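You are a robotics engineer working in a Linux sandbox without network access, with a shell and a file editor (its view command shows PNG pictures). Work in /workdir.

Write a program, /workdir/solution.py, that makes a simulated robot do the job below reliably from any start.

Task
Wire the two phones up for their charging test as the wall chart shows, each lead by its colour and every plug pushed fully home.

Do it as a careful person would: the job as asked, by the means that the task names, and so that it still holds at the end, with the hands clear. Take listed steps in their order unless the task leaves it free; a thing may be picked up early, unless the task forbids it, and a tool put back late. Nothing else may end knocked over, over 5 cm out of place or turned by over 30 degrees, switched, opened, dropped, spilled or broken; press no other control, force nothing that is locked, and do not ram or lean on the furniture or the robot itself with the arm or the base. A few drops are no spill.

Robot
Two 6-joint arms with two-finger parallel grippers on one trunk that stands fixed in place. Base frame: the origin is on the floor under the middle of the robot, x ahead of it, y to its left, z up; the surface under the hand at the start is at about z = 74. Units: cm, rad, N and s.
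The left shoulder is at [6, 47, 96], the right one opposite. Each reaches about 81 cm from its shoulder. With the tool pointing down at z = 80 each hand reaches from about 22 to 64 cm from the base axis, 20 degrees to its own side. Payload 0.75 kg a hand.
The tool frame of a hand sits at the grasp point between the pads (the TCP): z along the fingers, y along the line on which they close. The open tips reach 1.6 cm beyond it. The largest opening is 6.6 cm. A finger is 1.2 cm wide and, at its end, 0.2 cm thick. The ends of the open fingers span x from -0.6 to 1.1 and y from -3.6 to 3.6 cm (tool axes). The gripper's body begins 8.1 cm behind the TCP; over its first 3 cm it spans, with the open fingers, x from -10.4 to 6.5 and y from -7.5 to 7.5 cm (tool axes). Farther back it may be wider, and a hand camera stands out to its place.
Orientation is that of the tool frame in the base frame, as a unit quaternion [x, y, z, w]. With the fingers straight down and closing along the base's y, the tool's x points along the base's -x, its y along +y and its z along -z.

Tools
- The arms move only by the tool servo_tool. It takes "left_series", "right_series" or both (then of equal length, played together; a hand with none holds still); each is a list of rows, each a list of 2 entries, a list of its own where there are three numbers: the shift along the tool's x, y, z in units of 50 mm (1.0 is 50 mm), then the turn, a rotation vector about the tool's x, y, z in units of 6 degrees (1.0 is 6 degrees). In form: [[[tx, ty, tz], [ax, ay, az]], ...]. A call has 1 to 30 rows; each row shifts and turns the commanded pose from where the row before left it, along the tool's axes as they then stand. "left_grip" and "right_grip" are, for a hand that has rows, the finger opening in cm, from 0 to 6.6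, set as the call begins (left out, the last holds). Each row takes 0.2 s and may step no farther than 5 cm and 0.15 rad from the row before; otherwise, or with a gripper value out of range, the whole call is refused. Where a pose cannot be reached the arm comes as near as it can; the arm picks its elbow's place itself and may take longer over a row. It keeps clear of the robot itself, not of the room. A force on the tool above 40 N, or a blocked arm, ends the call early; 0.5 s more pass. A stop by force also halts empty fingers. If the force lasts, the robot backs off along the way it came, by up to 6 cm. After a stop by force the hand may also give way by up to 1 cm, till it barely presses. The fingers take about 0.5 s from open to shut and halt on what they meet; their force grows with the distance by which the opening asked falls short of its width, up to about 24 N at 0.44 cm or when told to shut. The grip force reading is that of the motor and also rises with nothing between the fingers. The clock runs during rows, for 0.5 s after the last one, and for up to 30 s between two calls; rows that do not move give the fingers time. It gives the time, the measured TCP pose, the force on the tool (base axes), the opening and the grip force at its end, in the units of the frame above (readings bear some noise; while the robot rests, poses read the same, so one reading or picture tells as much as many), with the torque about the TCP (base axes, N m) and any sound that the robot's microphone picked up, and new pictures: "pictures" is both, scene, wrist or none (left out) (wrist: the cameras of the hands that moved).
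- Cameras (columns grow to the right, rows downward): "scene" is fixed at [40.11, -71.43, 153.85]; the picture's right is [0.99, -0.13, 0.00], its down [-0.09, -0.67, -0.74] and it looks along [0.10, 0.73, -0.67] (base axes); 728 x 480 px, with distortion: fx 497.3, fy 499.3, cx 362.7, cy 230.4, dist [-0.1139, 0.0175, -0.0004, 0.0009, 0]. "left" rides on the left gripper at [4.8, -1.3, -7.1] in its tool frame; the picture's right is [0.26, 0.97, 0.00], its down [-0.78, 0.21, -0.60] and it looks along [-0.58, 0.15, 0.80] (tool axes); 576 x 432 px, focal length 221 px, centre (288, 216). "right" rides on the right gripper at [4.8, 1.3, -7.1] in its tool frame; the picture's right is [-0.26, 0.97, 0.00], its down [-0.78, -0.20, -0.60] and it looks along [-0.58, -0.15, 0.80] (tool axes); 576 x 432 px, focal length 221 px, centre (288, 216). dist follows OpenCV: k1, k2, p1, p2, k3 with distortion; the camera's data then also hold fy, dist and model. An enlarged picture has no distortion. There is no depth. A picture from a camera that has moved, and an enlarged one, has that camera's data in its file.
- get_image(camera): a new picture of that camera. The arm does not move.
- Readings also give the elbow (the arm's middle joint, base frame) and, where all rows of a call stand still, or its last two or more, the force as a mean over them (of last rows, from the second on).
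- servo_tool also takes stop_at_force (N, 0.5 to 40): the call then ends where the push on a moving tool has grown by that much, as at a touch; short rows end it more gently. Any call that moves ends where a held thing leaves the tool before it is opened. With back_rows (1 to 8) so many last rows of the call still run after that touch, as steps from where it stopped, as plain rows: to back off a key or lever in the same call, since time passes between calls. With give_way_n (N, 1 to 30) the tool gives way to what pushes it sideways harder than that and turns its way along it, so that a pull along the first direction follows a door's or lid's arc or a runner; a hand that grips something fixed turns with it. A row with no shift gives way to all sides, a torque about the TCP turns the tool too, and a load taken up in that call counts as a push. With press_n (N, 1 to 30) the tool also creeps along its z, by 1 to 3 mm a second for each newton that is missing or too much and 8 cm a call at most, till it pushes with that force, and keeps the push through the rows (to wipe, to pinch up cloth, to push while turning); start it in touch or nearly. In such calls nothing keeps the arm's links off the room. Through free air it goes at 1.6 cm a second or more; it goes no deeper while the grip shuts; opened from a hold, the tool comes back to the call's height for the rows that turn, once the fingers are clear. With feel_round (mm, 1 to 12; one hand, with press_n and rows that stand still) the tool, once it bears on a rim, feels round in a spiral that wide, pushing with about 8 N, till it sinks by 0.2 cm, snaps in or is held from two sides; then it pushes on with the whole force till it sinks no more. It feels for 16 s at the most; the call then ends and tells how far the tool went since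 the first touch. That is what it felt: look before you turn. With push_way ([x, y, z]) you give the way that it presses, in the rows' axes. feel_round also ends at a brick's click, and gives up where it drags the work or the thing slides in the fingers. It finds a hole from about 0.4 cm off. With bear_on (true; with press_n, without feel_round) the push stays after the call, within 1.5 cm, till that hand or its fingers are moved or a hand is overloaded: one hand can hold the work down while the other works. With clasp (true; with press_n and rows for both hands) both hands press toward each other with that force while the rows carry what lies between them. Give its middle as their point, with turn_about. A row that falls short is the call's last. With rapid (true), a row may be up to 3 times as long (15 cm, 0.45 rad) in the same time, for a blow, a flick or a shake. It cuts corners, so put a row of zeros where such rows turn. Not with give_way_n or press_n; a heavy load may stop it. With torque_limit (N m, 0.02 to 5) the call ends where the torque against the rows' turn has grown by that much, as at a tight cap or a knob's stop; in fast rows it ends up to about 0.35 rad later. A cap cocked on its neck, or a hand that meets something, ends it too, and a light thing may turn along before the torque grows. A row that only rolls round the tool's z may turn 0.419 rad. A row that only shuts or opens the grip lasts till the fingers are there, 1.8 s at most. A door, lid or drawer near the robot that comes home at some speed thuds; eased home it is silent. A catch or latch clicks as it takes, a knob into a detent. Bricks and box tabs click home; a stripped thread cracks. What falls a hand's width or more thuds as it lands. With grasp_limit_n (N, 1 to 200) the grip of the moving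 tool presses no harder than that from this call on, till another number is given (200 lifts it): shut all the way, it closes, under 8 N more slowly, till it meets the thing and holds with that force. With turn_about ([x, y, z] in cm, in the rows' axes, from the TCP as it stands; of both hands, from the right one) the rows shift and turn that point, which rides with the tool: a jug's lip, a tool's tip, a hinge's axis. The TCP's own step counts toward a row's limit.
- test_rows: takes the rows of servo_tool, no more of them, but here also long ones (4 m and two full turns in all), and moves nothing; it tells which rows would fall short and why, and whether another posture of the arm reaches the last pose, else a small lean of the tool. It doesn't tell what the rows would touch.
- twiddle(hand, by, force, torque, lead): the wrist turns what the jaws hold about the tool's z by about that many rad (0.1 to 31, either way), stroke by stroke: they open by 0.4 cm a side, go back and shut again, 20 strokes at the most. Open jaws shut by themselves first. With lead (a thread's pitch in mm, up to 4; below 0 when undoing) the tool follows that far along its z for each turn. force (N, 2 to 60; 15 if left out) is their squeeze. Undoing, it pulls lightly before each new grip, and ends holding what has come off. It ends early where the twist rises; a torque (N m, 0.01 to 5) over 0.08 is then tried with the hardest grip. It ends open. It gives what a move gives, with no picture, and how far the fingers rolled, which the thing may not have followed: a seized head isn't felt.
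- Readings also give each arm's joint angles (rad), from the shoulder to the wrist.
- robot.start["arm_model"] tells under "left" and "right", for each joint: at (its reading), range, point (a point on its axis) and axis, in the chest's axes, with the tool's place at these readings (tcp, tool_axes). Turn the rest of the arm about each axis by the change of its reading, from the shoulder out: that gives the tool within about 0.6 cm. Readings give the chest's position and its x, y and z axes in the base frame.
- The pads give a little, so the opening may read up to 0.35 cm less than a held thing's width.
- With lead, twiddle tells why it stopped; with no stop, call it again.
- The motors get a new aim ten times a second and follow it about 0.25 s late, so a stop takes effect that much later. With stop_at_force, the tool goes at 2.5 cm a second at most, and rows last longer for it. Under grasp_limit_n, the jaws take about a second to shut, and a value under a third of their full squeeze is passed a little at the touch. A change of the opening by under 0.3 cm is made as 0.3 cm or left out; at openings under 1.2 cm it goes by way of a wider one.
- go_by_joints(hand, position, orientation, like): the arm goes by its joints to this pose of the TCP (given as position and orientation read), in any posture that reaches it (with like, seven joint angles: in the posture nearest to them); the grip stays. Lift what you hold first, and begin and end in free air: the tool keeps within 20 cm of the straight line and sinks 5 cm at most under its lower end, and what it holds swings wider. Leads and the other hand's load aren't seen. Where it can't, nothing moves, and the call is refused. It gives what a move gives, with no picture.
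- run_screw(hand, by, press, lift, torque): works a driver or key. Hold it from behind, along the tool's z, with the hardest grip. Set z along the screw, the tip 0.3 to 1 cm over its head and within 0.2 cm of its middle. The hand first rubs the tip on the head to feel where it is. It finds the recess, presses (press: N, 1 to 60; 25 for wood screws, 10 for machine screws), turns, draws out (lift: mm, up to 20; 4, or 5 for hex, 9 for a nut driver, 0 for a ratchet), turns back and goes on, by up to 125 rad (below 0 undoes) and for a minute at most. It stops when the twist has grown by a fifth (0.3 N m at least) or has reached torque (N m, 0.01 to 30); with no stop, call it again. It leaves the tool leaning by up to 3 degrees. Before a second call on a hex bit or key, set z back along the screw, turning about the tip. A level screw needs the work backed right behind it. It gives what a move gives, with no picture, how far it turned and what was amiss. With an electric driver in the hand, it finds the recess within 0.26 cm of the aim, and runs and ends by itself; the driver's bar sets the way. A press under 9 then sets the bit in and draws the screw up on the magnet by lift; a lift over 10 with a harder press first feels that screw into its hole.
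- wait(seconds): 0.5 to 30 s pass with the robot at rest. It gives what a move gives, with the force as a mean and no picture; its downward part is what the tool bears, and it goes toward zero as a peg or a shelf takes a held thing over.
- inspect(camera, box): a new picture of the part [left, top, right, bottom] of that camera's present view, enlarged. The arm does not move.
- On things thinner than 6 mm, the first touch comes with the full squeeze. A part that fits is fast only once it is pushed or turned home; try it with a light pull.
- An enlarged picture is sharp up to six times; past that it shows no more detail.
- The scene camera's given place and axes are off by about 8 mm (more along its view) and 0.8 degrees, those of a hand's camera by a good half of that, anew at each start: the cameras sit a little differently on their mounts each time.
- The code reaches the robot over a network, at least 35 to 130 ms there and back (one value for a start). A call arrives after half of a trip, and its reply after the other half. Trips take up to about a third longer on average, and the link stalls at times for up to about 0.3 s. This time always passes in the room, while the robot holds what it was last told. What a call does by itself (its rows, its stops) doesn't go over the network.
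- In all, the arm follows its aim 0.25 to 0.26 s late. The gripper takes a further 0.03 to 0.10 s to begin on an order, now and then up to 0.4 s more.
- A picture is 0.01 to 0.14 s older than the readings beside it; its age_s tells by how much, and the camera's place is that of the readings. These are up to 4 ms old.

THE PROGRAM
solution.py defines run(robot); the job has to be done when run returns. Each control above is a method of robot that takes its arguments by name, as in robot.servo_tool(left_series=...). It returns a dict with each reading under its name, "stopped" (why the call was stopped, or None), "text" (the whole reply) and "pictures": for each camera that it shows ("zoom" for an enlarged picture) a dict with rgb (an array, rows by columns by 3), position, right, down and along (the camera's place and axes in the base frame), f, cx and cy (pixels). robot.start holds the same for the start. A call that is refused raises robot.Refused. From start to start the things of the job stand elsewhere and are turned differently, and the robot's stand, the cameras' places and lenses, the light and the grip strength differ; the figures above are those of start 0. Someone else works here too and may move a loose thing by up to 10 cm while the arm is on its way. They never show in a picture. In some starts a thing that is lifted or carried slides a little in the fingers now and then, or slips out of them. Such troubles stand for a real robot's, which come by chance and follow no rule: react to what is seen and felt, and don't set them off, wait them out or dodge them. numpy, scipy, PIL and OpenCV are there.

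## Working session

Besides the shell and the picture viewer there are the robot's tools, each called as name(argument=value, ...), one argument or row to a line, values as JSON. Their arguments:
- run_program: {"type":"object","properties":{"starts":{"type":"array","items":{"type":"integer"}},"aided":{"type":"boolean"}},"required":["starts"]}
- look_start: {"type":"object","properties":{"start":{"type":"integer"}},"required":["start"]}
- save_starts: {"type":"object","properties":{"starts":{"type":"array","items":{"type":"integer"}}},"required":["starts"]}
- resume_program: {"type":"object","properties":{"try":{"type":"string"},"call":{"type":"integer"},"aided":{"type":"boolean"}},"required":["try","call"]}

Start 0 reads:
clock: 0.0
left_position: [31.78, 15.6, 104.68]
left_orientation: [0.001, 1.0, 0.008, -0.007]
left_wrist_force: [0.7, -0.2, 0.4]
left_torque: [-0.02, 0.02, 0.0]
left_grip_width: 6.6
left_grip_force: 0.1
left_joint angles: [0.883, 0.175, 0.0, 1.393, 0.002, 1.597, 0.881]
left_elbow: [12.99, 38.5, 124.49]
right_position: [32.12, -14.73, 104.0]
right_orientation: [-0.002, 1.0, -0.008, -0.006]
right_wrist_force: [0.1, 0.2, 0.6]
right_torque: [0.02, 0.02, 0.0]
right_grip_width: 6.6
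right_grip_force: 0.1
right_joint angles: [0.89, 0.206, 0.0, 1.372, 0.0, 1.587, 0.885]
right_elbow: [13.49, -37.71, 124.21]
chest position: [-0.0, -0.0, 96.0]
chest axes: [[1.0, 0.0, 0.0], [0.0, 1.0, 0.0], [0.0, 0.0, 1.0]]
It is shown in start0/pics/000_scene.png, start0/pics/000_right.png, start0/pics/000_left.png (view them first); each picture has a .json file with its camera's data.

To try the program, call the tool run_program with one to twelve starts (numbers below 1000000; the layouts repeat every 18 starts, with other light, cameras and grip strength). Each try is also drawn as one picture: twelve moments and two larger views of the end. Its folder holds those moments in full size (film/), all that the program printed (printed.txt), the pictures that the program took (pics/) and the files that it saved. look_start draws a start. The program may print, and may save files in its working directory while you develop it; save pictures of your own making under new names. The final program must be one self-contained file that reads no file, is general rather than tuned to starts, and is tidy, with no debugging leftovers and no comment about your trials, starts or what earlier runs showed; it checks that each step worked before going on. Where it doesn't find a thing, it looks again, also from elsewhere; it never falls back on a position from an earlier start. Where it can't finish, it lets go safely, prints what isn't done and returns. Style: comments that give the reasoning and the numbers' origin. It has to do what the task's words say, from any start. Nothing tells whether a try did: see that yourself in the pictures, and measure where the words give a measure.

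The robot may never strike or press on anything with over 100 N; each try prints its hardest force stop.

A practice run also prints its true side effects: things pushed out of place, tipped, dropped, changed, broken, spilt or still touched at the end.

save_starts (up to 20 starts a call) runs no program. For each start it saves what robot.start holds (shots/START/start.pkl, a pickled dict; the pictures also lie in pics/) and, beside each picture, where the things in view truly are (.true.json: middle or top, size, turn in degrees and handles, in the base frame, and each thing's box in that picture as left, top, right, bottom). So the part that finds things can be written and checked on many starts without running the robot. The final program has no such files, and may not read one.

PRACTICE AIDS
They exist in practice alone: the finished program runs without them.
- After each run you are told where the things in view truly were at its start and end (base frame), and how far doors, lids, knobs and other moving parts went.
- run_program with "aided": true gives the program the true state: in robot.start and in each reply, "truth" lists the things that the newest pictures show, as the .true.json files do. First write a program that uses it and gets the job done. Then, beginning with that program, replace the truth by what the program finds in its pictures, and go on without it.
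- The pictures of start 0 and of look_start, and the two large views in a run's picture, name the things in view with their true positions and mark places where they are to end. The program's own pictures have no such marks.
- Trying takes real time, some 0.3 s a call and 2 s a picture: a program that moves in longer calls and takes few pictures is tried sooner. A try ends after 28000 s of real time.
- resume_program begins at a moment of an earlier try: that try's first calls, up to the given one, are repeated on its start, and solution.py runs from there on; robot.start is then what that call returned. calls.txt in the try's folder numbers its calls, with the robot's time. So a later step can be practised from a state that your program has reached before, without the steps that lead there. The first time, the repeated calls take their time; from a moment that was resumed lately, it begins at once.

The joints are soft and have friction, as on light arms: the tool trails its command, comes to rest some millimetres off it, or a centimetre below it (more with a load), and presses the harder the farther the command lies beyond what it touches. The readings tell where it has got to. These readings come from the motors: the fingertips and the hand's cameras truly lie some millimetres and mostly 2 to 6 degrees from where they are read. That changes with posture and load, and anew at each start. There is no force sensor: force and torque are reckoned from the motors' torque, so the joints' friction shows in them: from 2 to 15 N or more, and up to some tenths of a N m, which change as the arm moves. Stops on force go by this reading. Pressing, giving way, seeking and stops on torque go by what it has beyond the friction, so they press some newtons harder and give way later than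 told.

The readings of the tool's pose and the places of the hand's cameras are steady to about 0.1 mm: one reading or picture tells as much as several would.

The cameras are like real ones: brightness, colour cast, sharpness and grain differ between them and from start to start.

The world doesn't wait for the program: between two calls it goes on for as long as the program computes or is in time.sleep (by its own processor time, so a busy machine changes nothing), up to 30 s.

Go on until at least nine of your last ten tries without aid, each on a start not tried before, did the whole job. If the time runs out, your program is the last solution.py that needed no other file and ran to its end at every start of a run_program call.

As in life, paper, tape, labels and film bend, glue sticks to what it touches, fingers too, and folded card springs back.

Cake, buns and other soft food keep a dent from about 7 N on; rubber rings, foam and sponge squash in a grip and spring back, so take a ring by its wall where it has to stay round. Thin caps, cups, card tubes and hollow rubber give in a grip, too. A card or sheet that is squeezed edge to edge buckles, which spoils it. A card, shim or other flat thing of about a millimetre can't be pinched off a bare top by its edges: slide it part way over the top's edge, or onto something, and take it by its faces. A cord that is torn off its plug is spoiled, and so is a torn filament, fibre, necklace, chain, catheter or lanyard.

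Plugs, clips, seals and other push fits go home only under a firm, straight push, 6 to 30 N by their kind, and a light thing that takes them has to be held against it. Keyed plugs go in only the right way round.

```bash
cd /workdir; ls -laR . | head -60; cat start0/pics/*.json; nproc; free -g; python3 -c "import numpy, scipy, cv2, PIL; print(numpy.__version__, scipy.__version__, cv2.__version__, PIL.__version__)"; python3 --version; pip list 2>/dev/null
```

```text
.:
total 16
drwxr-xr-x  4 agent agent 4096 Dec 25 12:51 .
drwxr-xr-x 22 root  root  4096 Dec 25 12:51 ..
drwxr-xr-x  2 agent agent 4096 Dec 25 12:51 pics
drwxr-xr-x  3 agent agent 4096 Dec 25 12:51 start0

./pics:
total 8
drwxr-xr-x 2 agent agent 4096 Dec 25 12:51 .
drwxr-xr-x 4 agent agent 4096 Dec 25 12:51 ..

./start0:
total 12
drwxr-xr-x 3 agent agent 4096 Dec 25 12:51 .
drwxr-xr-x 4 agent agent 4096 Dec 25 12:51 ..
drwxr-xr-x 2 agent agent 4096 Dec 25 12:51 pics

./start0/pics:
total 1236
drwxr-xr-x 2 agent agent   4096 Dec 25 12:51 .
drwxr-xr-x 3 agent agent   4096 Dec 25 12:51 ..
-rw-r--r-- 1 agent agent    195 Jan  1  1970 000_left.json
-rw-r--r-- 1 agent agent 398187 Jan  1  1970 000_left.png
-rw-r--r-- 1 agent agent    196 Jan  1  1970 000_right.json
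-rw-r--r-- 1 agent agent 322356 Jan  1  1970 000_right.png
-rw-r--r-- 1 agent agent    276 Jan  1  1970 000_scene.json
-rw-r--r-- 1 agent agent 516997 Jan  1  1970 000_scene.png
{"position": [27.04, 14.27, 111.78], "right": [-0.2557, 0.9666, 0.019], "down": [0.7837, 0.1956, 0.5895], "along": [0.5661, 0.1656, -0.8075], "f": 221.1, "cx": 288.0, "cy": 216.0, "age_s": 0.023}{"position": [27.3, -13.43, 111.16], "right": [0.251, 0.9679, -0.0191], "down": [0.784, -0.1917, 0.5904], "along": [0.5677, -0.1631, -0.8069], "f": 221.1, "cx": 288.0, "cy": 216.0, "age_s": 0.045}{"position": [40.11, -71.43, 153.85], "right": [0.9915, -0.1305, 0.0], "down": [-0.0879, -0.6684, -0.7386], "along": [0.0964, 0.7323, -0.6741], "f": 497.3, "cx": 362.7, "cy": 230.4, "fy": 499.3, "dist": [-0.1139, 0.0175, -0.0004, 0.0009, 0], "model": "radial", "age_s": 0.096}2
               total        used        free      shared  buff/cache   available
Mem:               3           0           3           0           0           3
Swap:              0           0           0
2.3.5 1.16.1 4.12.0 12.3.0
Python 3.13.15
```

View /workdir/start0/pics/000_scene.png

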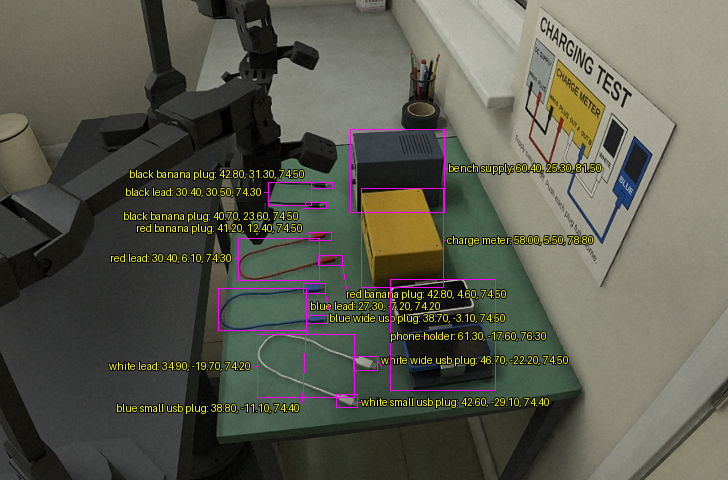

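View /workdir/start0/pics/000_right.png

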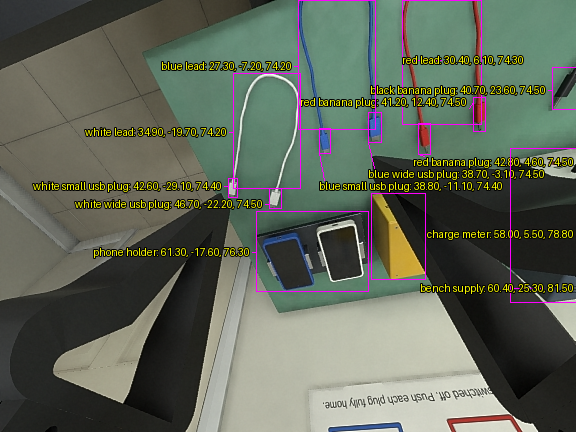

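View /workdir/start0/pics/000_left.png

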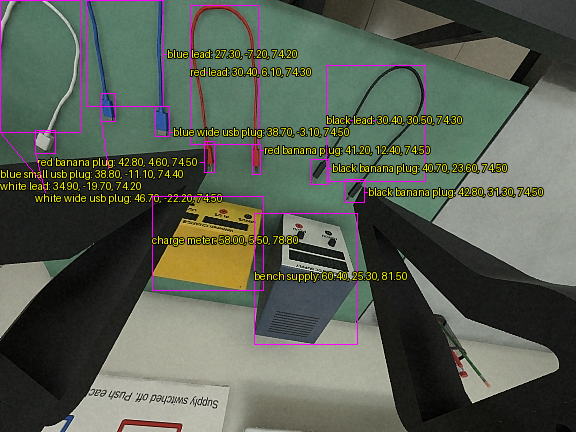

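save_starts(
  starts=[0,1,2,3,4,5,6,7,8,9,10,11,12,13,14,15,16,17],
)

```text
shots/0: start.pkl, pics/000_scene.true.json, pics/000_right.true.json, pics/000_left.true.json
shots/1: start.pkl, pics/000_scene.true.json, pics/000_right.true.json, pics/000_left.true.json
shots/2: start.pkl, pics/000_scene.true.json, pics/000_right.true.json, pics/000_left.true.json
shots/3: start.pkl, pics/000_scene.true.json, pics/000_right.true.json, pics/000_left.true.json
shots/4: start.pkl, pics/000_scene.true.json, pics/000_right.true.json, pics/000_left.true.json
shots/5: start.pkl, pics/000_scene.true.json, pics/000_right.true.json, pics/000_left.true.json
shots/6: start.pkl, pics/000_scene.true.json, pics/000_right.true.json, pics/000_left.true.json
shots/7: start.pkl, pics/000_scene.true.json, pics/000_right.true.json, pics/000_left.true.json
shots/8: start.pkl, pics/000_scene.true.json, pics/000_right.true.json, pics/000_left.true.json
shots/9: start.pkl, pics/000_scene.true.json, pics/000_right.true.json, pics/000_left.true.json
shots/10: start.pkl, pics/000_scene.true.json, pics/000_right.true.json, pics/000_left.true.json
shots/11: start.pkl, pics/000_scene.true.json, pics/000_right.true.json, pics/000_left.true.json
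shots/12: start.pkl, pics/000_scene.true.json, pics/000_right.true.json, pics/000_left.true.json
shots/13: start.pkl, pics/000_scene.true.json, pics/000_right.true.json, pics/000_left.true.json
shots/14: start.pkl, pics/000_scene.true.json, pics/000_right.true.json, pics/000_left.true.json
shots/15: start.pkl, pics/000_scene.true.json, pics/000_right.true.json, pics/000_left.true.json
shots/16: start.pkl, pics/000_scene.true.json, pics/000_right.true.json, pics/000_left.true.json
shots/17: start.pkl, pics/000_scene.true.json, pics/000_right.true.json, pics/000_left.true.json
```

```bash
cd /workdir; ls -R shots/0; cat shots/0/pics/000_scene.true.json; echo; python3 -c "
import pickle
s=pickle.load(open('shots/0/start.pkl','rb'))
for k,v in s.items():
    if k=='pictures':
        for c,p in v.items(): print(c,{a:(b if a!='rgb' else b.shape) for a,b in p.items()})
    else: print(k,':',v)
"
```

```text
shots/0:
pics
start.pkl

shots/0/pics:
000_left.json
000_left.png
000_left.true.json
000_right.json
000_right.png
000_right.true.json
000_scene.json
000_scene.png
000_scene.true.json
{"time_s": 0.0, "things": [{"name": "red lead", "centre": [30.4, 6.1, 74.3], "corners": [[23.4, 7.5, 74.2], [24.3, 2.0, 74.2], [40.3, 4.0, 74.5], [38.7, 11.9, 74.5]], "top_z": 74.6, "box": [238, 238, 319, 280]}, {"name": "red banana plug", "centre": [41.2, 12.4, 74.5], "size": [1.1, 1.1, 5.3], "yaw": -79.0, "tilt": 90, "foot_top_z": [74.0, 75.1], "box": [309, 232, 331, 240]}, {"name": "red banana plug", "centre": [42.8, 4.6, 74.5], "size": [1.1, 1.1, 5.3], "yaw": -79.0, "tilt": 90, "foot_top_z": [74.0, 75.1], "box": [318, 255, 342, 265]}, {"name": "black lead", "centre": [30.4, 30.5, 74.3], "corners": [[23.4, 29.1, 74.2], [38.3, 24.2, 74.5], [40.3, 32.0, 74.5], [25.6, 35.1, 74.2]], "top_z": 74.6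, "box": [268, 182, 311, 205]}, {"name": "black banana plug", "centre": [42.8, 31.3, 74.5], "size": [1.1, 1.1, 5.3], "yaw": -105.0, "tilt": 90, "foot_top_z": [74.0, 75.1], "box": [311, 182, 332, 188]}, {"name": "black banana plug", "centre": [40.7, 23.6, 74.5], "size": [1.1, 1.1, 5.3], "yaw": -105.0, "tilt": 90, "foot_top_z": [74.0, 75.1], "box": [305, 202, 326, 208]}, {"name": "blue lead", "centre": [27.3, -7.2, 74.2], "corners": [[21.4, -3.8, 74.2], [20.8, -10.2, 74.2], [36.9, -11.1, 74.4], [36.6, -3.1, 74.5]], "top_z": 74.5, "box": [218, 288, 306, 330]}, {"name": "blue wide usb plug", "centre": [38.7, -3.1, 74.5], "size": [1.7, 1.0, 4.5], "yaw": -90.0, "tilt": 90, "foot_top_z": [74.0, 75.0], "box": [303, 283, 325, 293]}, {"name": "blue small usb plug", "centre": [38.8, -11.1, 74.4], "size": [1.3, 0.8, 4.0], "yaw": -90.0, "tilt": 90, "foot_top_z": [74.0, 74.8], "box": [306, 315, 327, 323]}, {"name": "white lead", "centre": [34.9, -19.7, 74.2], "corners": [[27.6, -18.5, 74.2], [41.0, -28.1, 74.4], [44.9, -21.1, 74.5], [30.6, -13.8, 74.2]], "top_z": 74.5, "box": [257, 334, 354, 397]}, {"name": "white wide usb plug", "centre": [46.7, -22.2, 74.5], "size": [1.7, 1.0, 4.5], "yaw": -121.0, "tilt": 90, "foot_top_z": [74.0, 75.0], "box": [353, 356, 377, 370]}, {"name": "white small usb plug", "centre": [42.6, -29.1, 74.4], "size": [1.3, 0.8, 4.0], "yaw": -121.0, "tilt": 90, "foot_top_z": [74.0, 74.8], "box": [336, 394, 357, 407]}, {"name": "charge meter", "centre": [58.0, 5.5, 78.8], "size": [20.0, 14.0, 9.6], "yaw": -90.0, "tilt": 0, "foot_top_z": [74.0, 83.6], "box": [361, 188, 443, 287]}, {"name": "bench supply", "centre": [60.4, 25.3, 81.5], "size": [12.6, 20.9, 15.0], "yaw": -92.0, "tilt": 0, "foot_top_z": [74.0, 89.0], "box": [350, 129, 444, 212]}, {"name": "phone holder",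 "centre": [61.3, -17.6, 76.3], "size": [22.0, 15.2, 4.7], "yaw": -89.0, "tilt": 0, "foot_top_z": [74.0, 78.7], "box": [390, 279, 495, 390]}]}
stopped : None
text : clock: 0.0
left_position: [31.78, 15.6, 104.68]
left_orientation: [0.001, 1.0, 0.008, -0.007]
left_wrist_force: [0.7, -0.2, 0.4]
left_torque: [-0.02, 0.02, 0.0]
left_grip_width: 6.6
left_grip_force: 0.1
left_joint angles: [0.883, 0.175, 0.0, 1.393, 0.002, 1.597, 0.881]
left_elbow: [12.99, 38.5, 124.49]
right_position: [32.12, -14.73, 104.0]
right_orientation: [-0.002, 1.0, -0.008, -0.006]
right_wrist_force: [0.1, 0.2, 0.6]
right_torque: [0.02, 0.02, 0.0]
right_grip_width: 6.6
right_grip_force: 0.1
right_joint angles: [0.89, 0.206, 0.0, 1.372, 0.0, 1.587, 0.885]
right_elbow: [13.49, -37.71, 124.21]
chest position: [-0.0, -0.0, 96.0]
chest axes: [[1.0, 0.0, 0.0], [0.0, 1.0, 0.0], [0.0, 0.0, 1.0]]
clock : 0.0
left_position : [31.78, 15.6, 104.68]
left_orientation : [0.001, 1.0, 0.008, -0.007]
left_wrist_force : [0.7, -0.2, 0.4]
left_torque : [-0.02, 0.02, 0.0]
left_grip_width : 6.6
left_grip_force : 0.1
left_joint angles : [0.883, 0.175, 0.0, 1.393, 0.002, 1.597, 0.881]
left_elbow : [12.99, 38.5, 124.49]
right_position : [32.12, -14.73, 104.0]
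right_orientation : [-0.002, 1.0, -0.008, -0.006]
right_wrist_force : [0.1, 0.2, 0.6]
right_torque : [0.02, 0.02, 0.0]
right_grip_width : 6.6
right_grip_force : 0.1
right_joint angles : [0.89, 0.206, 0.0, 1.372, 0.0, 1.587, 0.885]
right_elbow : [13.49, -37.71, 124.21]
chest position : [-0.0, -0.0, 96.0]
chest axes : [[1.0, 0.0, 0.0], [0.0, 1.0, 0.0], [0.0, 0.0, 1.0]]
scene {'position': array([ 40.11, -71.43, 153.85]), 'right': array([ 0.9915, -0.1305,  0.    ]), 'down': array([-0.0879, -0.6684, -0.7386]), 'along': array([ 0.0964,  0.7323, -0.6741]), 'f': 497.3, 'cx': 362.7, 'cy': 230.4, 'fy': 499.3, 'dist': array([-0.1139,  0.0175, -0.0004,  0.0009,  0.    ]), 'model': 'radial', 'age_s': 0.096, 'rgb': (480, 728, 3)}
right {'position': array([ 27.3 , -13.43, 111.16]), 'right': array([ 0.251 ,  0.9679, -0.0191]), 'down': array([ 0.784 , -0.1917,  0.5904]), 'along': array([ 0.5677, -0.1631, -0.8069]), 'f': 221.1, 'cx': 288.0, 'cy': 216.0, 'age_s': 0.045, 'rgb': (432, 576, 3)}
left {'position': array([ 27.04,  14.27, 111.78]), 'right': array([-0.2557,  0.9666,  0.019 ]), 'down': array([0.7837, 0.1956, 0.5895]), 'along': array([ 0.5661,  0.1656, -0.8075]), 'f': 221.1, 'cx': 288.0, 'cy': 216.0, 'age_s': 0.023, 'rgb': (432, 576, 3)}
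arm_model : {'left': {'at': [0.88331, 0.17401, 0.0, 1.3919, 0.0014, 1.59733, 0.88104], 'range': [[-3.05433, 3.05433], [-1.81514, 1.22173], [0.0, 0.0], [0.03491, 3.10669], [-3.05433, 3.05433], [-1.8326, 2.19911], [-3.05433, 3.05433]], 'point': [[6.0, 47.0, -4.8], [6.0, 47.0, 0.0], [6.0, 47.0, 0.0], [13.02, 38.45, 28.52], [25.71, 22.99, 28.61], [32.06, 15.27, 28.66], [31.9, 15.43, 18.19]], 'axis': [[0.0, 0.0, -1.0], [0.7729, 0.6346, 0.0], [0.0, 0.0, 0.0], [0.7729, 0.6346, 0.0], [-0.6346, 0.7728, -0.0048], [0.7729, 0.6346, -0.0014], [0.0149, -0.0159, 0.9998]], 'slides': [False, False, False, False, False, False, False], 'tcp': [31.77, 15.58, 8.69], 'tool_axes': [[-0.9999, 0.0014, 0.0141], [0.0017, 0.9999, 0.0159], [-0.0141, 0.0159, -0.9998]]}, 'right': {'at': [0.88994, 0.20543, 0.0, 1.37096, 0.00017, 1.58668, 0.88541], 'range': [[-3.05433, 3.05433], [-1.81514, 1.22173], [0.0, 0.0], [0.03491, 3.10669], [-3.05433, 3.05433], [-1.8326, 2.19911], [-3.05433, 3.05433]], 'point': [[6.0, -47.0, -4.81], [6.0, -47.0, 0.0], [6.0, -47.0, 0.0], [13.52, -37.71, 28.15], [26.11, -22.17, 28.04], [32.41, -14.4, 27.98], [32.26, -14.58, 17.51]], 'axis': [[0.0, 0.0, 1.0], [-0.777, 0.6294, 0.0], [0.0, 0.0, 0.0], [-0.777, 0.6294, 0.0], [0.6294, 0.777, -0.0056], [-0.777, 0.6294, 0.0002], [-0.0137, -0.0166, -0.9998]], 'slides': [False, False, False, False, False, False, False], 'tcp': [32.14, -14.73, 8.02], 'tool_axes': [[-0.9999, -0.0036, 0.0129], [-0.0038, 0.9999, -0.0166], [-0.0129, -0.0166, -0.9998]]}}
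```

```bash
cd /workdir; mkdir -p tools view; cat > tools/mont.py <<'E'
import sys, numpy as np
from PIL import Image, ImageDraw
def mont(files, out, cols=3, scale=1.0, labels=None):
    ims=[Image.open(f).convert('RGB') if isinstance(f,str) else Image.fromarray(f) for f in files]
    ims=[i.resize((int(i.width*scale),int(i.height*scale)),Image.LANCZOS) for i in ims]
    w=max(i.width for i in ims);h=max(i.height for i in ims)
    rows=(len(ims)+cols-1)//cols
    M=Image.new('RGB',(w*cols,h*rows))
    d=ImageDraw.Draw(M)
    for k,i in enumerate(ims):
        M.paste(i,((k%cols)*w,(k//cols)*h))
        t=labels[k] if labels else (files[k][-28:] if isinstance(files[k],str) else str(k))
        d.text(((k%cols)*w+3,(k//cols)*h+3),t,fill=(255,255,0))
    M.save(out)
if __name__=='__main__':
    mont(sys.argv[4:],sys.argv[1],int(sys.argv[2]),float(sys.argv[3]))
E
python3 tools/mont.py view/a.png 3 0.8 shots/{0,1,2,3,4,5,6,7,8}/pics/000_scene.png
python3 tools/mont.py view/b.png 3 0.8 shots/{9,10,11,12,13,14,15,16,17}/pics/000_scene.png
python3 - <<'E'
import json,pickle
for s in range(18):
    t=json.load(open(f'shots/{s}/pics/000_scene.true.json'))['things']
    st=pickle.load(open(f'shots/{s}/start.pkl','rb'))
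    print(s, st['chest position'], st['left_position'], st['right_position'], st['pictures']['scene']['position'],st['pictures']['left']['f'],st['pictures']['right']['f'])
    print('   ',' | '.join(f"{x['name']} {x['centre']} {x['size']} {x['yaw']}" for x in t if x['name'] in('charge meter','bench supply','phone holder')))
    print('   ',' | '.join(f"{x['name'].replace(' plug','').replace(' usb','').replace(' banana','')} {x['centre'][:2]} {x['yaw']:.0f}" for x in t if 'plug' in x['name']))
E
```

```text
0 [-0.0, -0.0, 96.0] [31.78, 15.6, 104.68] [32.12, -14.73, 104.0] [ 40.11 -71.43 153.85] 221.1 221.1
    charge meter [58.0, 5.5, 78.8] [20.0, 14.0, 9.6] -90.0 | bench supply [60.4, 25.3, 81.5] [12.6, 20.9, 15.0] -92.0 | phone holder [61.3, -17.6, 76.3] [22.0, 15.2, 4.7] -89.0
    red [41.2, 12.4] -79 | red [42.8, 4.6] -79 | black [42.8, 31.3] -105 | black [40.7, 23.6] -105 | blue wide [38.7, -3.1] -90 | blue small [38.8, -11.1] -90 | white wide [46.7, -22.2] -121 | white small [42.6, -29.1] -121
1 [0.02, 0.01, 96.01] [26.76, 11.15, 106.84] [32.17, -14.63, 101.76] [ 39.76  62.74 166.81] 221.1 221.1
    phone holder [62.2, -19.0, 76.3] [22.0, 15.2, 4.7] -85.0 | charge meter [59.7, 4.8, 78.8] [20.0, 14.0, 9.6] -94.0
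    red [41.2, 8.0] -73 | red [43.5, 0.4] -73 | black [35.0, 28.6] -66 | black [38.2, 21.2] -66 | blue wide [37.0, 1.7] -88 | blue small [37.2, -6.3] -88 | white wide [42.9, -12.8] -82 | white small [44.1, -20.7] -82
2 [0.01, 0.02, 96.0] [35.15, 2.5, 101.83] [33.55, -24.9, 105.33] [  4.28 -93.88 115.55] 221.1 221.1
    charge meter [58.0, -9.5, 78.8] [20.0, 14.0, 9.6] -90.0 | bench supply [63.8, 11.0, 81.5] [12.6, 20.9, 15.0] -77.0 | phone holder [61.3, -33.0, 76.3] [22.0, 15.2, 4.7] -98.0
    red [41.8, -2.6] -121 | red [37.7, -9.5] -121 | black [46.4, 11.9] -103 | black [44.7, 4.1] -103 | blue wide [39.0, -15.1] -99 | blue small [37.8, -23.0] -99 | white wide [41.6, -29.6] -92 | white small [41.3, -37.6] -92
3 [0.0, 0.01, 96.0] [33.62, 24.88, 103.5] [33.88, -9.63, 99.09] [ 15.92  88.21 126.37] 221.1 221.1
    phone holder [58.5, -14.9, 76.3] [22.0, 15.2, 4.7] -86.0 | bench supply [61.8, 30.6, 81.5] [12.6, 20.9, 15.0] -83.0 | charge meter [60.5, 9.2, 78.8] [20.0, 14.0, 9.6] -88.0
    red [45.3, 21.3] -105 | red [43.2, 13.6] -105 | black [38.0, 34.4] -91 | black [37.8, 26.4] -91 | blue wide [42.4, -1.9] -90 | blue small [42.4, -9.9] -90 | white wide [40.0, -14.4] -96 | white small [39.2, -22.4] -96
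4 [0.0, 0.0, 96.01] [38.68, 30.66, 106.5] [28.33, -5.37, 105.94] [ 20.64 -80.79 186.71] 221.1 221.1
    bench supply [60.8, 31.3, 81.5] [12.6, 20.9, 15.0] -83.0 | charge meter [59.8, 11.3, 78.8] [20.0, 14.0, 9.6] -86.0
    red [44.2, 7.4] -86 | red [44.8, -0.6] -86 | black [39.6, 24.0] -112 | black [36.6, 16.5] -112 | blue wide [40.9, 3.3] -80 | blue small [42.3, -4.6] -80 | white wide [40.3, -14.3] -91 | white small [40.3, -22.3] -91
5 [-0.0, -0.01, 96.01] [34.52, 23.58, 104.86] [33.77, -10.15, 99.12] [  5.21  85.12 130.35] 221.1 221.1
    phone holder [58.1, -13.3, 76.3] [22.0, 15.2, 4.7] -91.0 | charge meter [58.0, 10.5, 78.8] [20.0, 14.0, 9.6] -90.0 | bench supply [66.0, 31.8, 81.5] [12.6, 20.9, 15.0] -72.0
    red [39.1, 21.0] -75 | red [41.2, 13.3] -75 | black [44.6, 36.4] -80 | black [46.0, 28.6] -80 | blue wide [41.5, -1.0] -71 | blue small [44.1, -8.4] -73 | white wide [41.9, -13.3] -102 | white small [40.4, -20.3] -102
6 [0.01, -0.0, 96.0] [33.99, 9.67, 104.45] [31.35, -16.35, 110.29] [  4.89  79.94 118.35] 221.1 221.1
    charge meter [58.0, 0.5, 78.8] [20.0, 14.0, 9.6] -90.0 | bench supply [67.1, 19.1, 81.5] [12.6, 20.9, 15.0] -93.0 | phone holder [57.7, -25.0, 76.3] [22.0, 15.2, 4.7] -90.0
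    red [41.5, 5.6] -62 | red [42.5, -2.0] -56 | black [46.5, 29.5] -76 | black [48.4, 21.7] -76 | blue wide [44.6, -8.5] -105 | blue small [40.2, -14.7] -105 | white wide [37.7, -24.8] -68 | white small [40.7, -32.3] -68
7 [-0.0, 0.0, 96.0] [34.55, 7.11, 99.1] [29.58, -19.36, 112.0] [ 12.54  76.79 111.41] 221.1 221.1
    bench supply [60.5, 14.4, 81.5] [12.6, 20.9, 15.0] -92.0 | charge meter [58.1, -4.5, 78.8] [20.0, 14.0, 9.6] -87.0
    red [43.3, -1.9] -90 | red [44.3, -9.8] -85 | black [42.4, 14.3] -98 | black [41.4, 6.4] -98 | blue wide [38.1, -7.2] -106 | blue small [35.6, -14.7] -102 | white wide [42.9, -23.6] -102 | white small [41.2, -31.5] -102
8 [-0.0, 0.01, 96.0] [32.44, 14.19, 103.06] [31.95, -15.05, 103.4] [  4.35  75.83 133.  ] 221.1 221.1
    charge meter [62.0, 5.0, 78.8] [20.0, 14.0, 9.6] -85.0 | phone holder [61.8, -19.3, 76.3] [22.0, 15.2, 4.7] -95.0 | bench supply [66.7, 25.0, 81.5] [12.6, 20.9, 15.0] -82.0
    red [48.4, 16.0] -100 | red [47.0, 8.1] -100 | black [45.8, 33.4] -81 | black [47.0, 25.5] -81 | blue wide [46.0, -3.7] -114 | blue small [42.7, -11.0] -114 | white wide [46.3, -19.3] -121 | white small [42.2, -26.2] -121
9 [0.01, -0.0, 96.01] [35.83, 21.57, 102.56] [33.51, -10.65, 99.12] [ 13.86  87.73 127.93] 221.1 221.1
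    charge meter [59.3, 11.1, 78.8] [20.0, 14.0, 9.6] -89.0 | phone holder [65.4, -14.4, 76.3] [22.0, 15.2, 4.7] -94.0 | bench supply [66.7, 31.6, 81.5] [12.6, 20.9, 15.0] -79.0
    red [46.5, 12.7] -96 | red [45.7, 4.7] -96 | black [36.1, 34.1] -78 | black [37.7, 26.3] -78 | blue wide [39.1, 2.3] -98 | blue small [38.0, -5.6] -98 | white wide [38.7, -13.4] -82 | white small [39.9, -21.4] -82
10 [0.02, -0.0, 96.0] [35.21, 1.54, 98.97] [33.26, -25.28, 105.7] [ 37.11 -77.12 162.41] 221.1 221.1
    charge meter [60.6, -10.0, 78.8] [20.0, 14.0, 9.6] -90.0 | bench supply [65.6, 9.9, 81.5] [12.6, 20.9, 15.0] -81.0 | phone holder [65.0, -34.0, 76.3] [22.0, 15.2, 4.7] -99.0
    red [45.0, -1.0] -88 | red [44.9, -9.0] -91 | black [39.6, 13.0] -55 | black [43.9, 6.2] -59 | blue wide [49.6, -18.1] -76 | blue small [51.6, -25.8] -76 | white wide [46.1, -32.3] -67 | white small [49.2, -39.6] -67
11 [0.0, 0.01, 96.01] [33.5, 11.21, 99.15] [31.28, -16.47, 104.14] [ 11.99  74.95 127.9 ] 221.1 221.1
    charge meter [57.5, -0.8, 78.8] [20.0, 14.0, 9.6] -87.0 | bench supply [60.6, 22.0, 81.5] [12.6, 20.9, 15.0] -70.0 | phone holder [61.4, -24.5, 76.3] [22.0, 15.2, 4.7] -89.0
    red [43.8, 5.5] -85 | red [44.5, -2.5] -85 | black [42.4, 23.7] -84 | black [43.2, 15.7] -84 | blue wide [37.2, -8.1] -53 | blue small [42.0, -14.5] -53 | white wide [42.4, -25.6] -90 | white small [42.4, -33.6] -90
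12 [0.0, -0.01, 96.01] [35.28, 0.02, 99.0] [32.25, -34.44, 101.85] [ 16.37  70.59 123.76] 221.1 221.1
    charge meter [57.7, -8.6, 78.8] [20.0, 14.0, 9.6] -88.0 | bench supply [61.3, 13.0, 81.5] [12.6, 20.9, 15.0] -79.0 | phone holder [63.2, -33.1, 76.3] [22.0, 15.2, 4.7] -85.0
    red [45.8, 1.4] -106 | red [43.6, -6.3] -106 | black [42.6, 13.4] -117 | black [38.9, 6.3] -117 | blue wide [43.5, -14.2] -69 | blue small [46.4, -21.6] -69 | white wide [42.7, -32.9] -82 | white small [43.9, -40.8] -82
13 [-0.0, -0.01, 95.99] [33.03, 12.57, 99.2] [26.55, -11.56, 108.43] [ 22.64 -97.52 179.42] 221.1 221.1
    charge meter [58.0, 0.5, 78.8] [20.0, 14.0, 9.6] -90.0 | bench supply [65.9, 19.6, 81.5] [12.6, 20.9, 15.0] -86.0
    red [42.2, 3.4] -82 | red [43.2, -4.4] -80 | black [42.8, 28.7] -90 | black [42.8, 20.7] -90 | blue wide [38.3, -3.9] -62 | blue small [38.0, -12.1] -68 | white wide [42.4, -25.8] -113 | white small [39.3, -33.2] -113
14 [-0.01, 0.01, 96.0] [35.7, 21.79, 102.74] [34.55, -6.79, 101.43] [ 19.4   88.76 127.75] 221.1 221.1
    charge meter [62.7, 11.8, 78.8] [20.0, 14.0, 9.6] -86.0 | phone holder [61.2, -13.9, 76.3] [22.0, 15.2, 4.7] -91.0 | bench supply [67.5, 30.3, 81.5] [12.6, 20.9, 15.0] -91.0
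    red [49.5, 19.8] -88 | red [49.7, 11.8] -88 | black [41.2, 24.3] -104 | black [39.0, 16.7] -103 | blue wide [43.5, 6.5] -90 | blue small [43.5, -1.5] -90 | white wide [46.2, -10.8] -95 | white small [45.5, -18.8] -95
15 [-0.0, -0.0, 96.02] [28.87, 1.73, 104.48] [32.76, -25.98, 109.09] [  7.66  66.36 117.68] 221.1 221.1
    charge meter [58.0, -9.5, 78.8] [20.0, 14.0, 9.6] -90.0 | phone holder [57.4, -32.8, 76.3] [22.0, 15.2, 4.7] -92.0
    red [42.3, -2.9] -62 | red [46.1, -9.9] -62 | black [41.7, 12.4] -63 | black [45.4, 5.3] -63 | blue wide [38.7, -18.0] -76 | blue small [40.7, -25.8] -76 | white wide [33.4, -34.2] -56 | white small [37.9, -40.8] -56
16 [-0.0, 0.0, 96.01] [32.92, 12.87, 102.32] [37.31, -18.64, 99.2] [  0.24  76.13 127.66] 221.1 221.1
    phone holder [61.8, -24.1, 76.3] [22.0, 15.2, 4.7] -97.0 | charge meter [58.0, 0.7, 78.8] [20.0, 14.0, 9.6] -100.0 | bench supply [60.9, 20.6, 81.5] [12.6, 20.9, 15.0] -89.0
    red [36.8, 10.1] -63 | red [43.3, 3.5] -63 | black [41.4, 28.3] -82 | black [42.5, 20.4] -82 | blue wide [38.7, -4.1] -112 | blue small [35.3, -11.2] -114 | white wide [46.6, -20.7] -110 | white small [43.9, -28.2] -110
17 [0.01, 0.0, 96.0] [27.65, 8.54, 106.91] [31.65, -15.7, 106.19] [  8.7  -85.15 114.29] 221.1 221.1
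    phone holder [55.9, -22.9, 76.3] [22.0, 15.2, 4.7] -89.0 | charge meter [58.0, 0.5, 78.8] [20.0, 14.0, 9.6] -90.0 | bench supply [61.8, 18.7, 81.5] [12.6, 20.9, 15.0] -89.0
    red [46.4, 5.3] -91 | red [46.3, -2.7] -91 | black [46.7, 26.7] -113 | black [43.6, 19.3] -113 | blue wide [46.0, -6.1] -101 | blue small [44.4, -13.9] -101 | white wide [37.6, -12.0] -102 | white small [36.0, -19.8] -102
```

View /workdir/view/a.png

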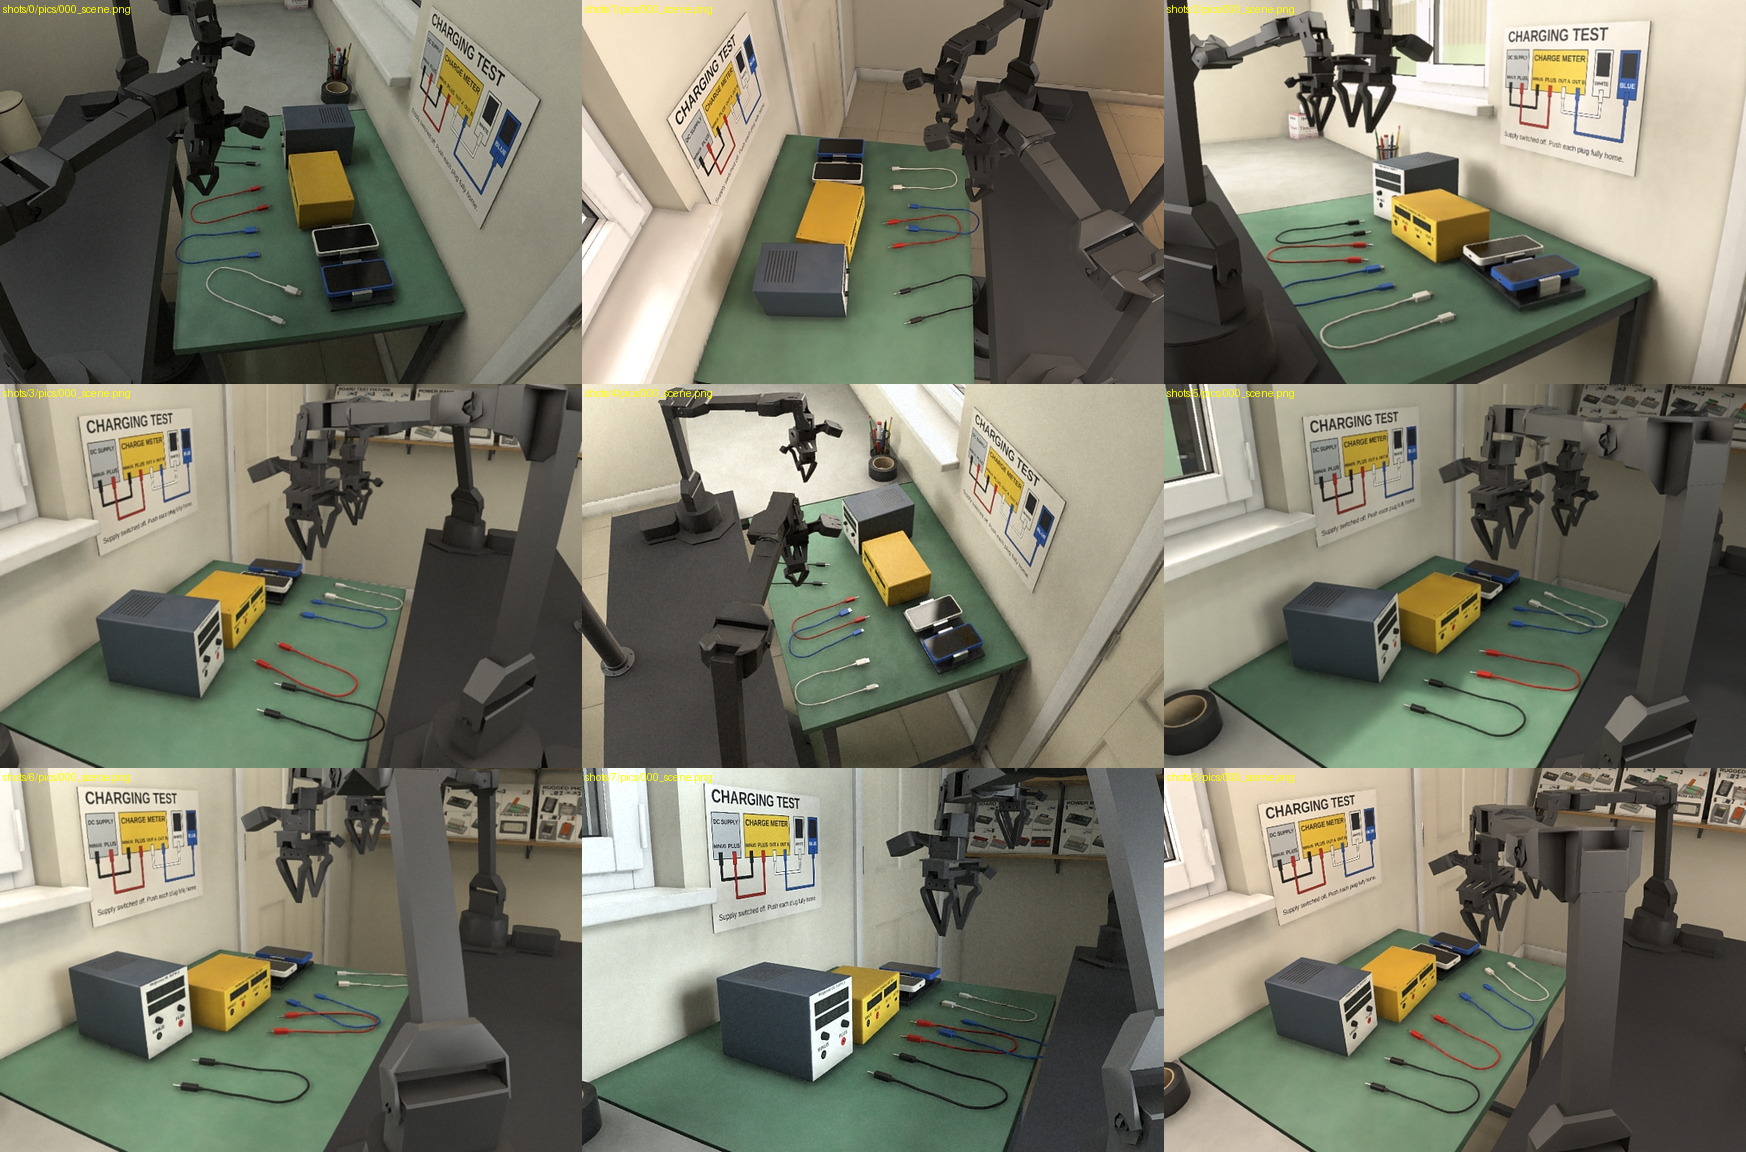

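View /workdir/view/b.png

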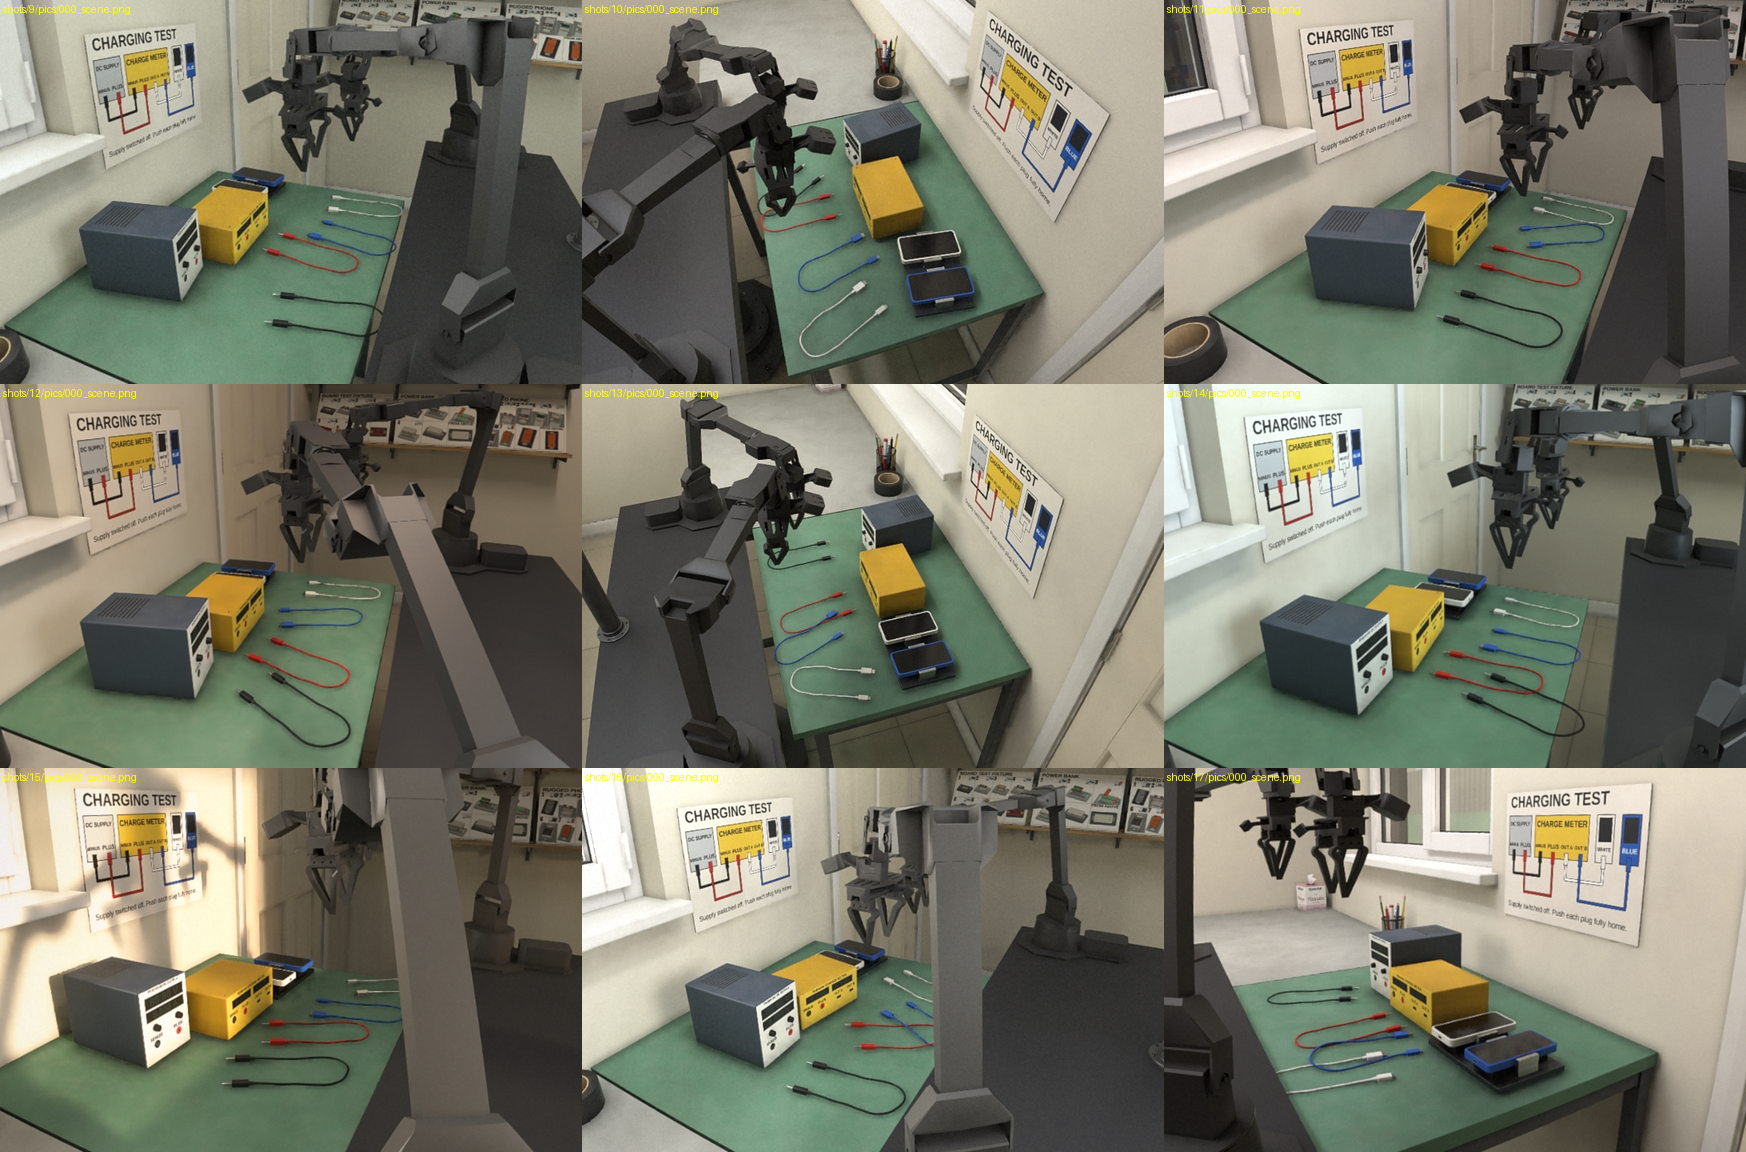

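```bash
cd /workdir; cat > tools/base.py <<'E'
import numpy as np, pickle
from scipy.spatial.transform import Rotation as Rot

def frame(pitch, yaw, roll=0.0):
    """pitch: degrees of the fingers below the horizontal; yaw about the base z."""
    p=np.radians(pitch)
    z=np.array([np.cos(p),0,-np.sin(p)]); y=np.array([0,1.,0]); x=np.cross(y,z)
    R=np.column_stack([x,y,z])
    return Rot.from_euler('z',yaw,degrees=True).as_matrix()@R@Rot.from_euler('z',roll,degrees=True).as_matrix()

def rows_between(p0,R0,p1,R1,step=2.5,astep=0.12,n=None):
    rv=Rot.from_matrix(R0.T@R1).as_rotvec()
    if n is None: n=int(max(1,np.ceil(np.linalg.norm(p1-p0)/step),np.ceil(np.linalg.norm(rv)/astep)))
    rows=[];R=R0
    for i in range(n):
        d=R.T@(p1-p0)/n
        rows.append([list(map(float,d/5)),list(map(float,np.degrees(rv/n)/6))])
        R=R@Rot.from_rotvec(rv/n).as_matrix()
    return rows
E
cat > solution.py <<'E'
import numpy as np, pickle
from scipy.spatial.transform import Rotation as Rot
E
cat tools/base.py >> solution.py
cat >> solution.py <<'E'
def run(robot):
    s=robot.start
    print(dir(robot))
    z=robot.inspect(camera='scene',box=[410,15,620,230])
    print(z['text']); print({k:v for k,v in z['pictures']['zoom'].items() if k!='rgb'}, z['pictures']['zoom']['rgb'].shape)
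    z=robot.inspect(camera='scene',box=[250,200,430,330])
    z=robot.inspect(camera='scene',box=[360,280,540,400])
    cmd={h:(np.array(s[h+'_position']),Rot.from_quat(s[h+'_orientation']).as_matrix()) for h in('left','right')}
    def go(h,p,R,grip=None,pics='both'):
        rows=rows_between(*cmd[h],np.array(p,float),R)
        kw={h+'_series':rows,'pictures':pics}
        if grip is not None: kw[h+'_grip']=grip
        r=robot.servo_tool(**kw)
        cmd[h]=(np.array(p,float),R)
        print('GO',h,p,np.round(Rot.from_matrix(R).as_quat(),3)); print(r['text'])
        return r
    go('left',[35,30,104],frame(90,0))
    go('right',[42,-13,84],frame(45,0))
    robot.inspect(camera='right',box=[188,100,388,250])
    go('right',[46,-15,79],frame(30,0),grip=1.5)
    robot.inspect(camera='right',box=[188,100,388,250])
    go('right',[46,-29,79],frame(30,0))
    robot.inspect(camera='right',box=[188,100,388,250])
    go('right',[41,-26,80],frame(45,0),grip=3)
    go('right',[38,-23,79],frame(45,0),grip=3)
    go('right',[38,-30,100],frame(90,0),grip=3)
    go('left',[46,11,81],frame(30,0),grip=1.5)
    go('left',[46,-4,81],frame(30,0),grip=1.5)
E
```

```text
(no output)
```

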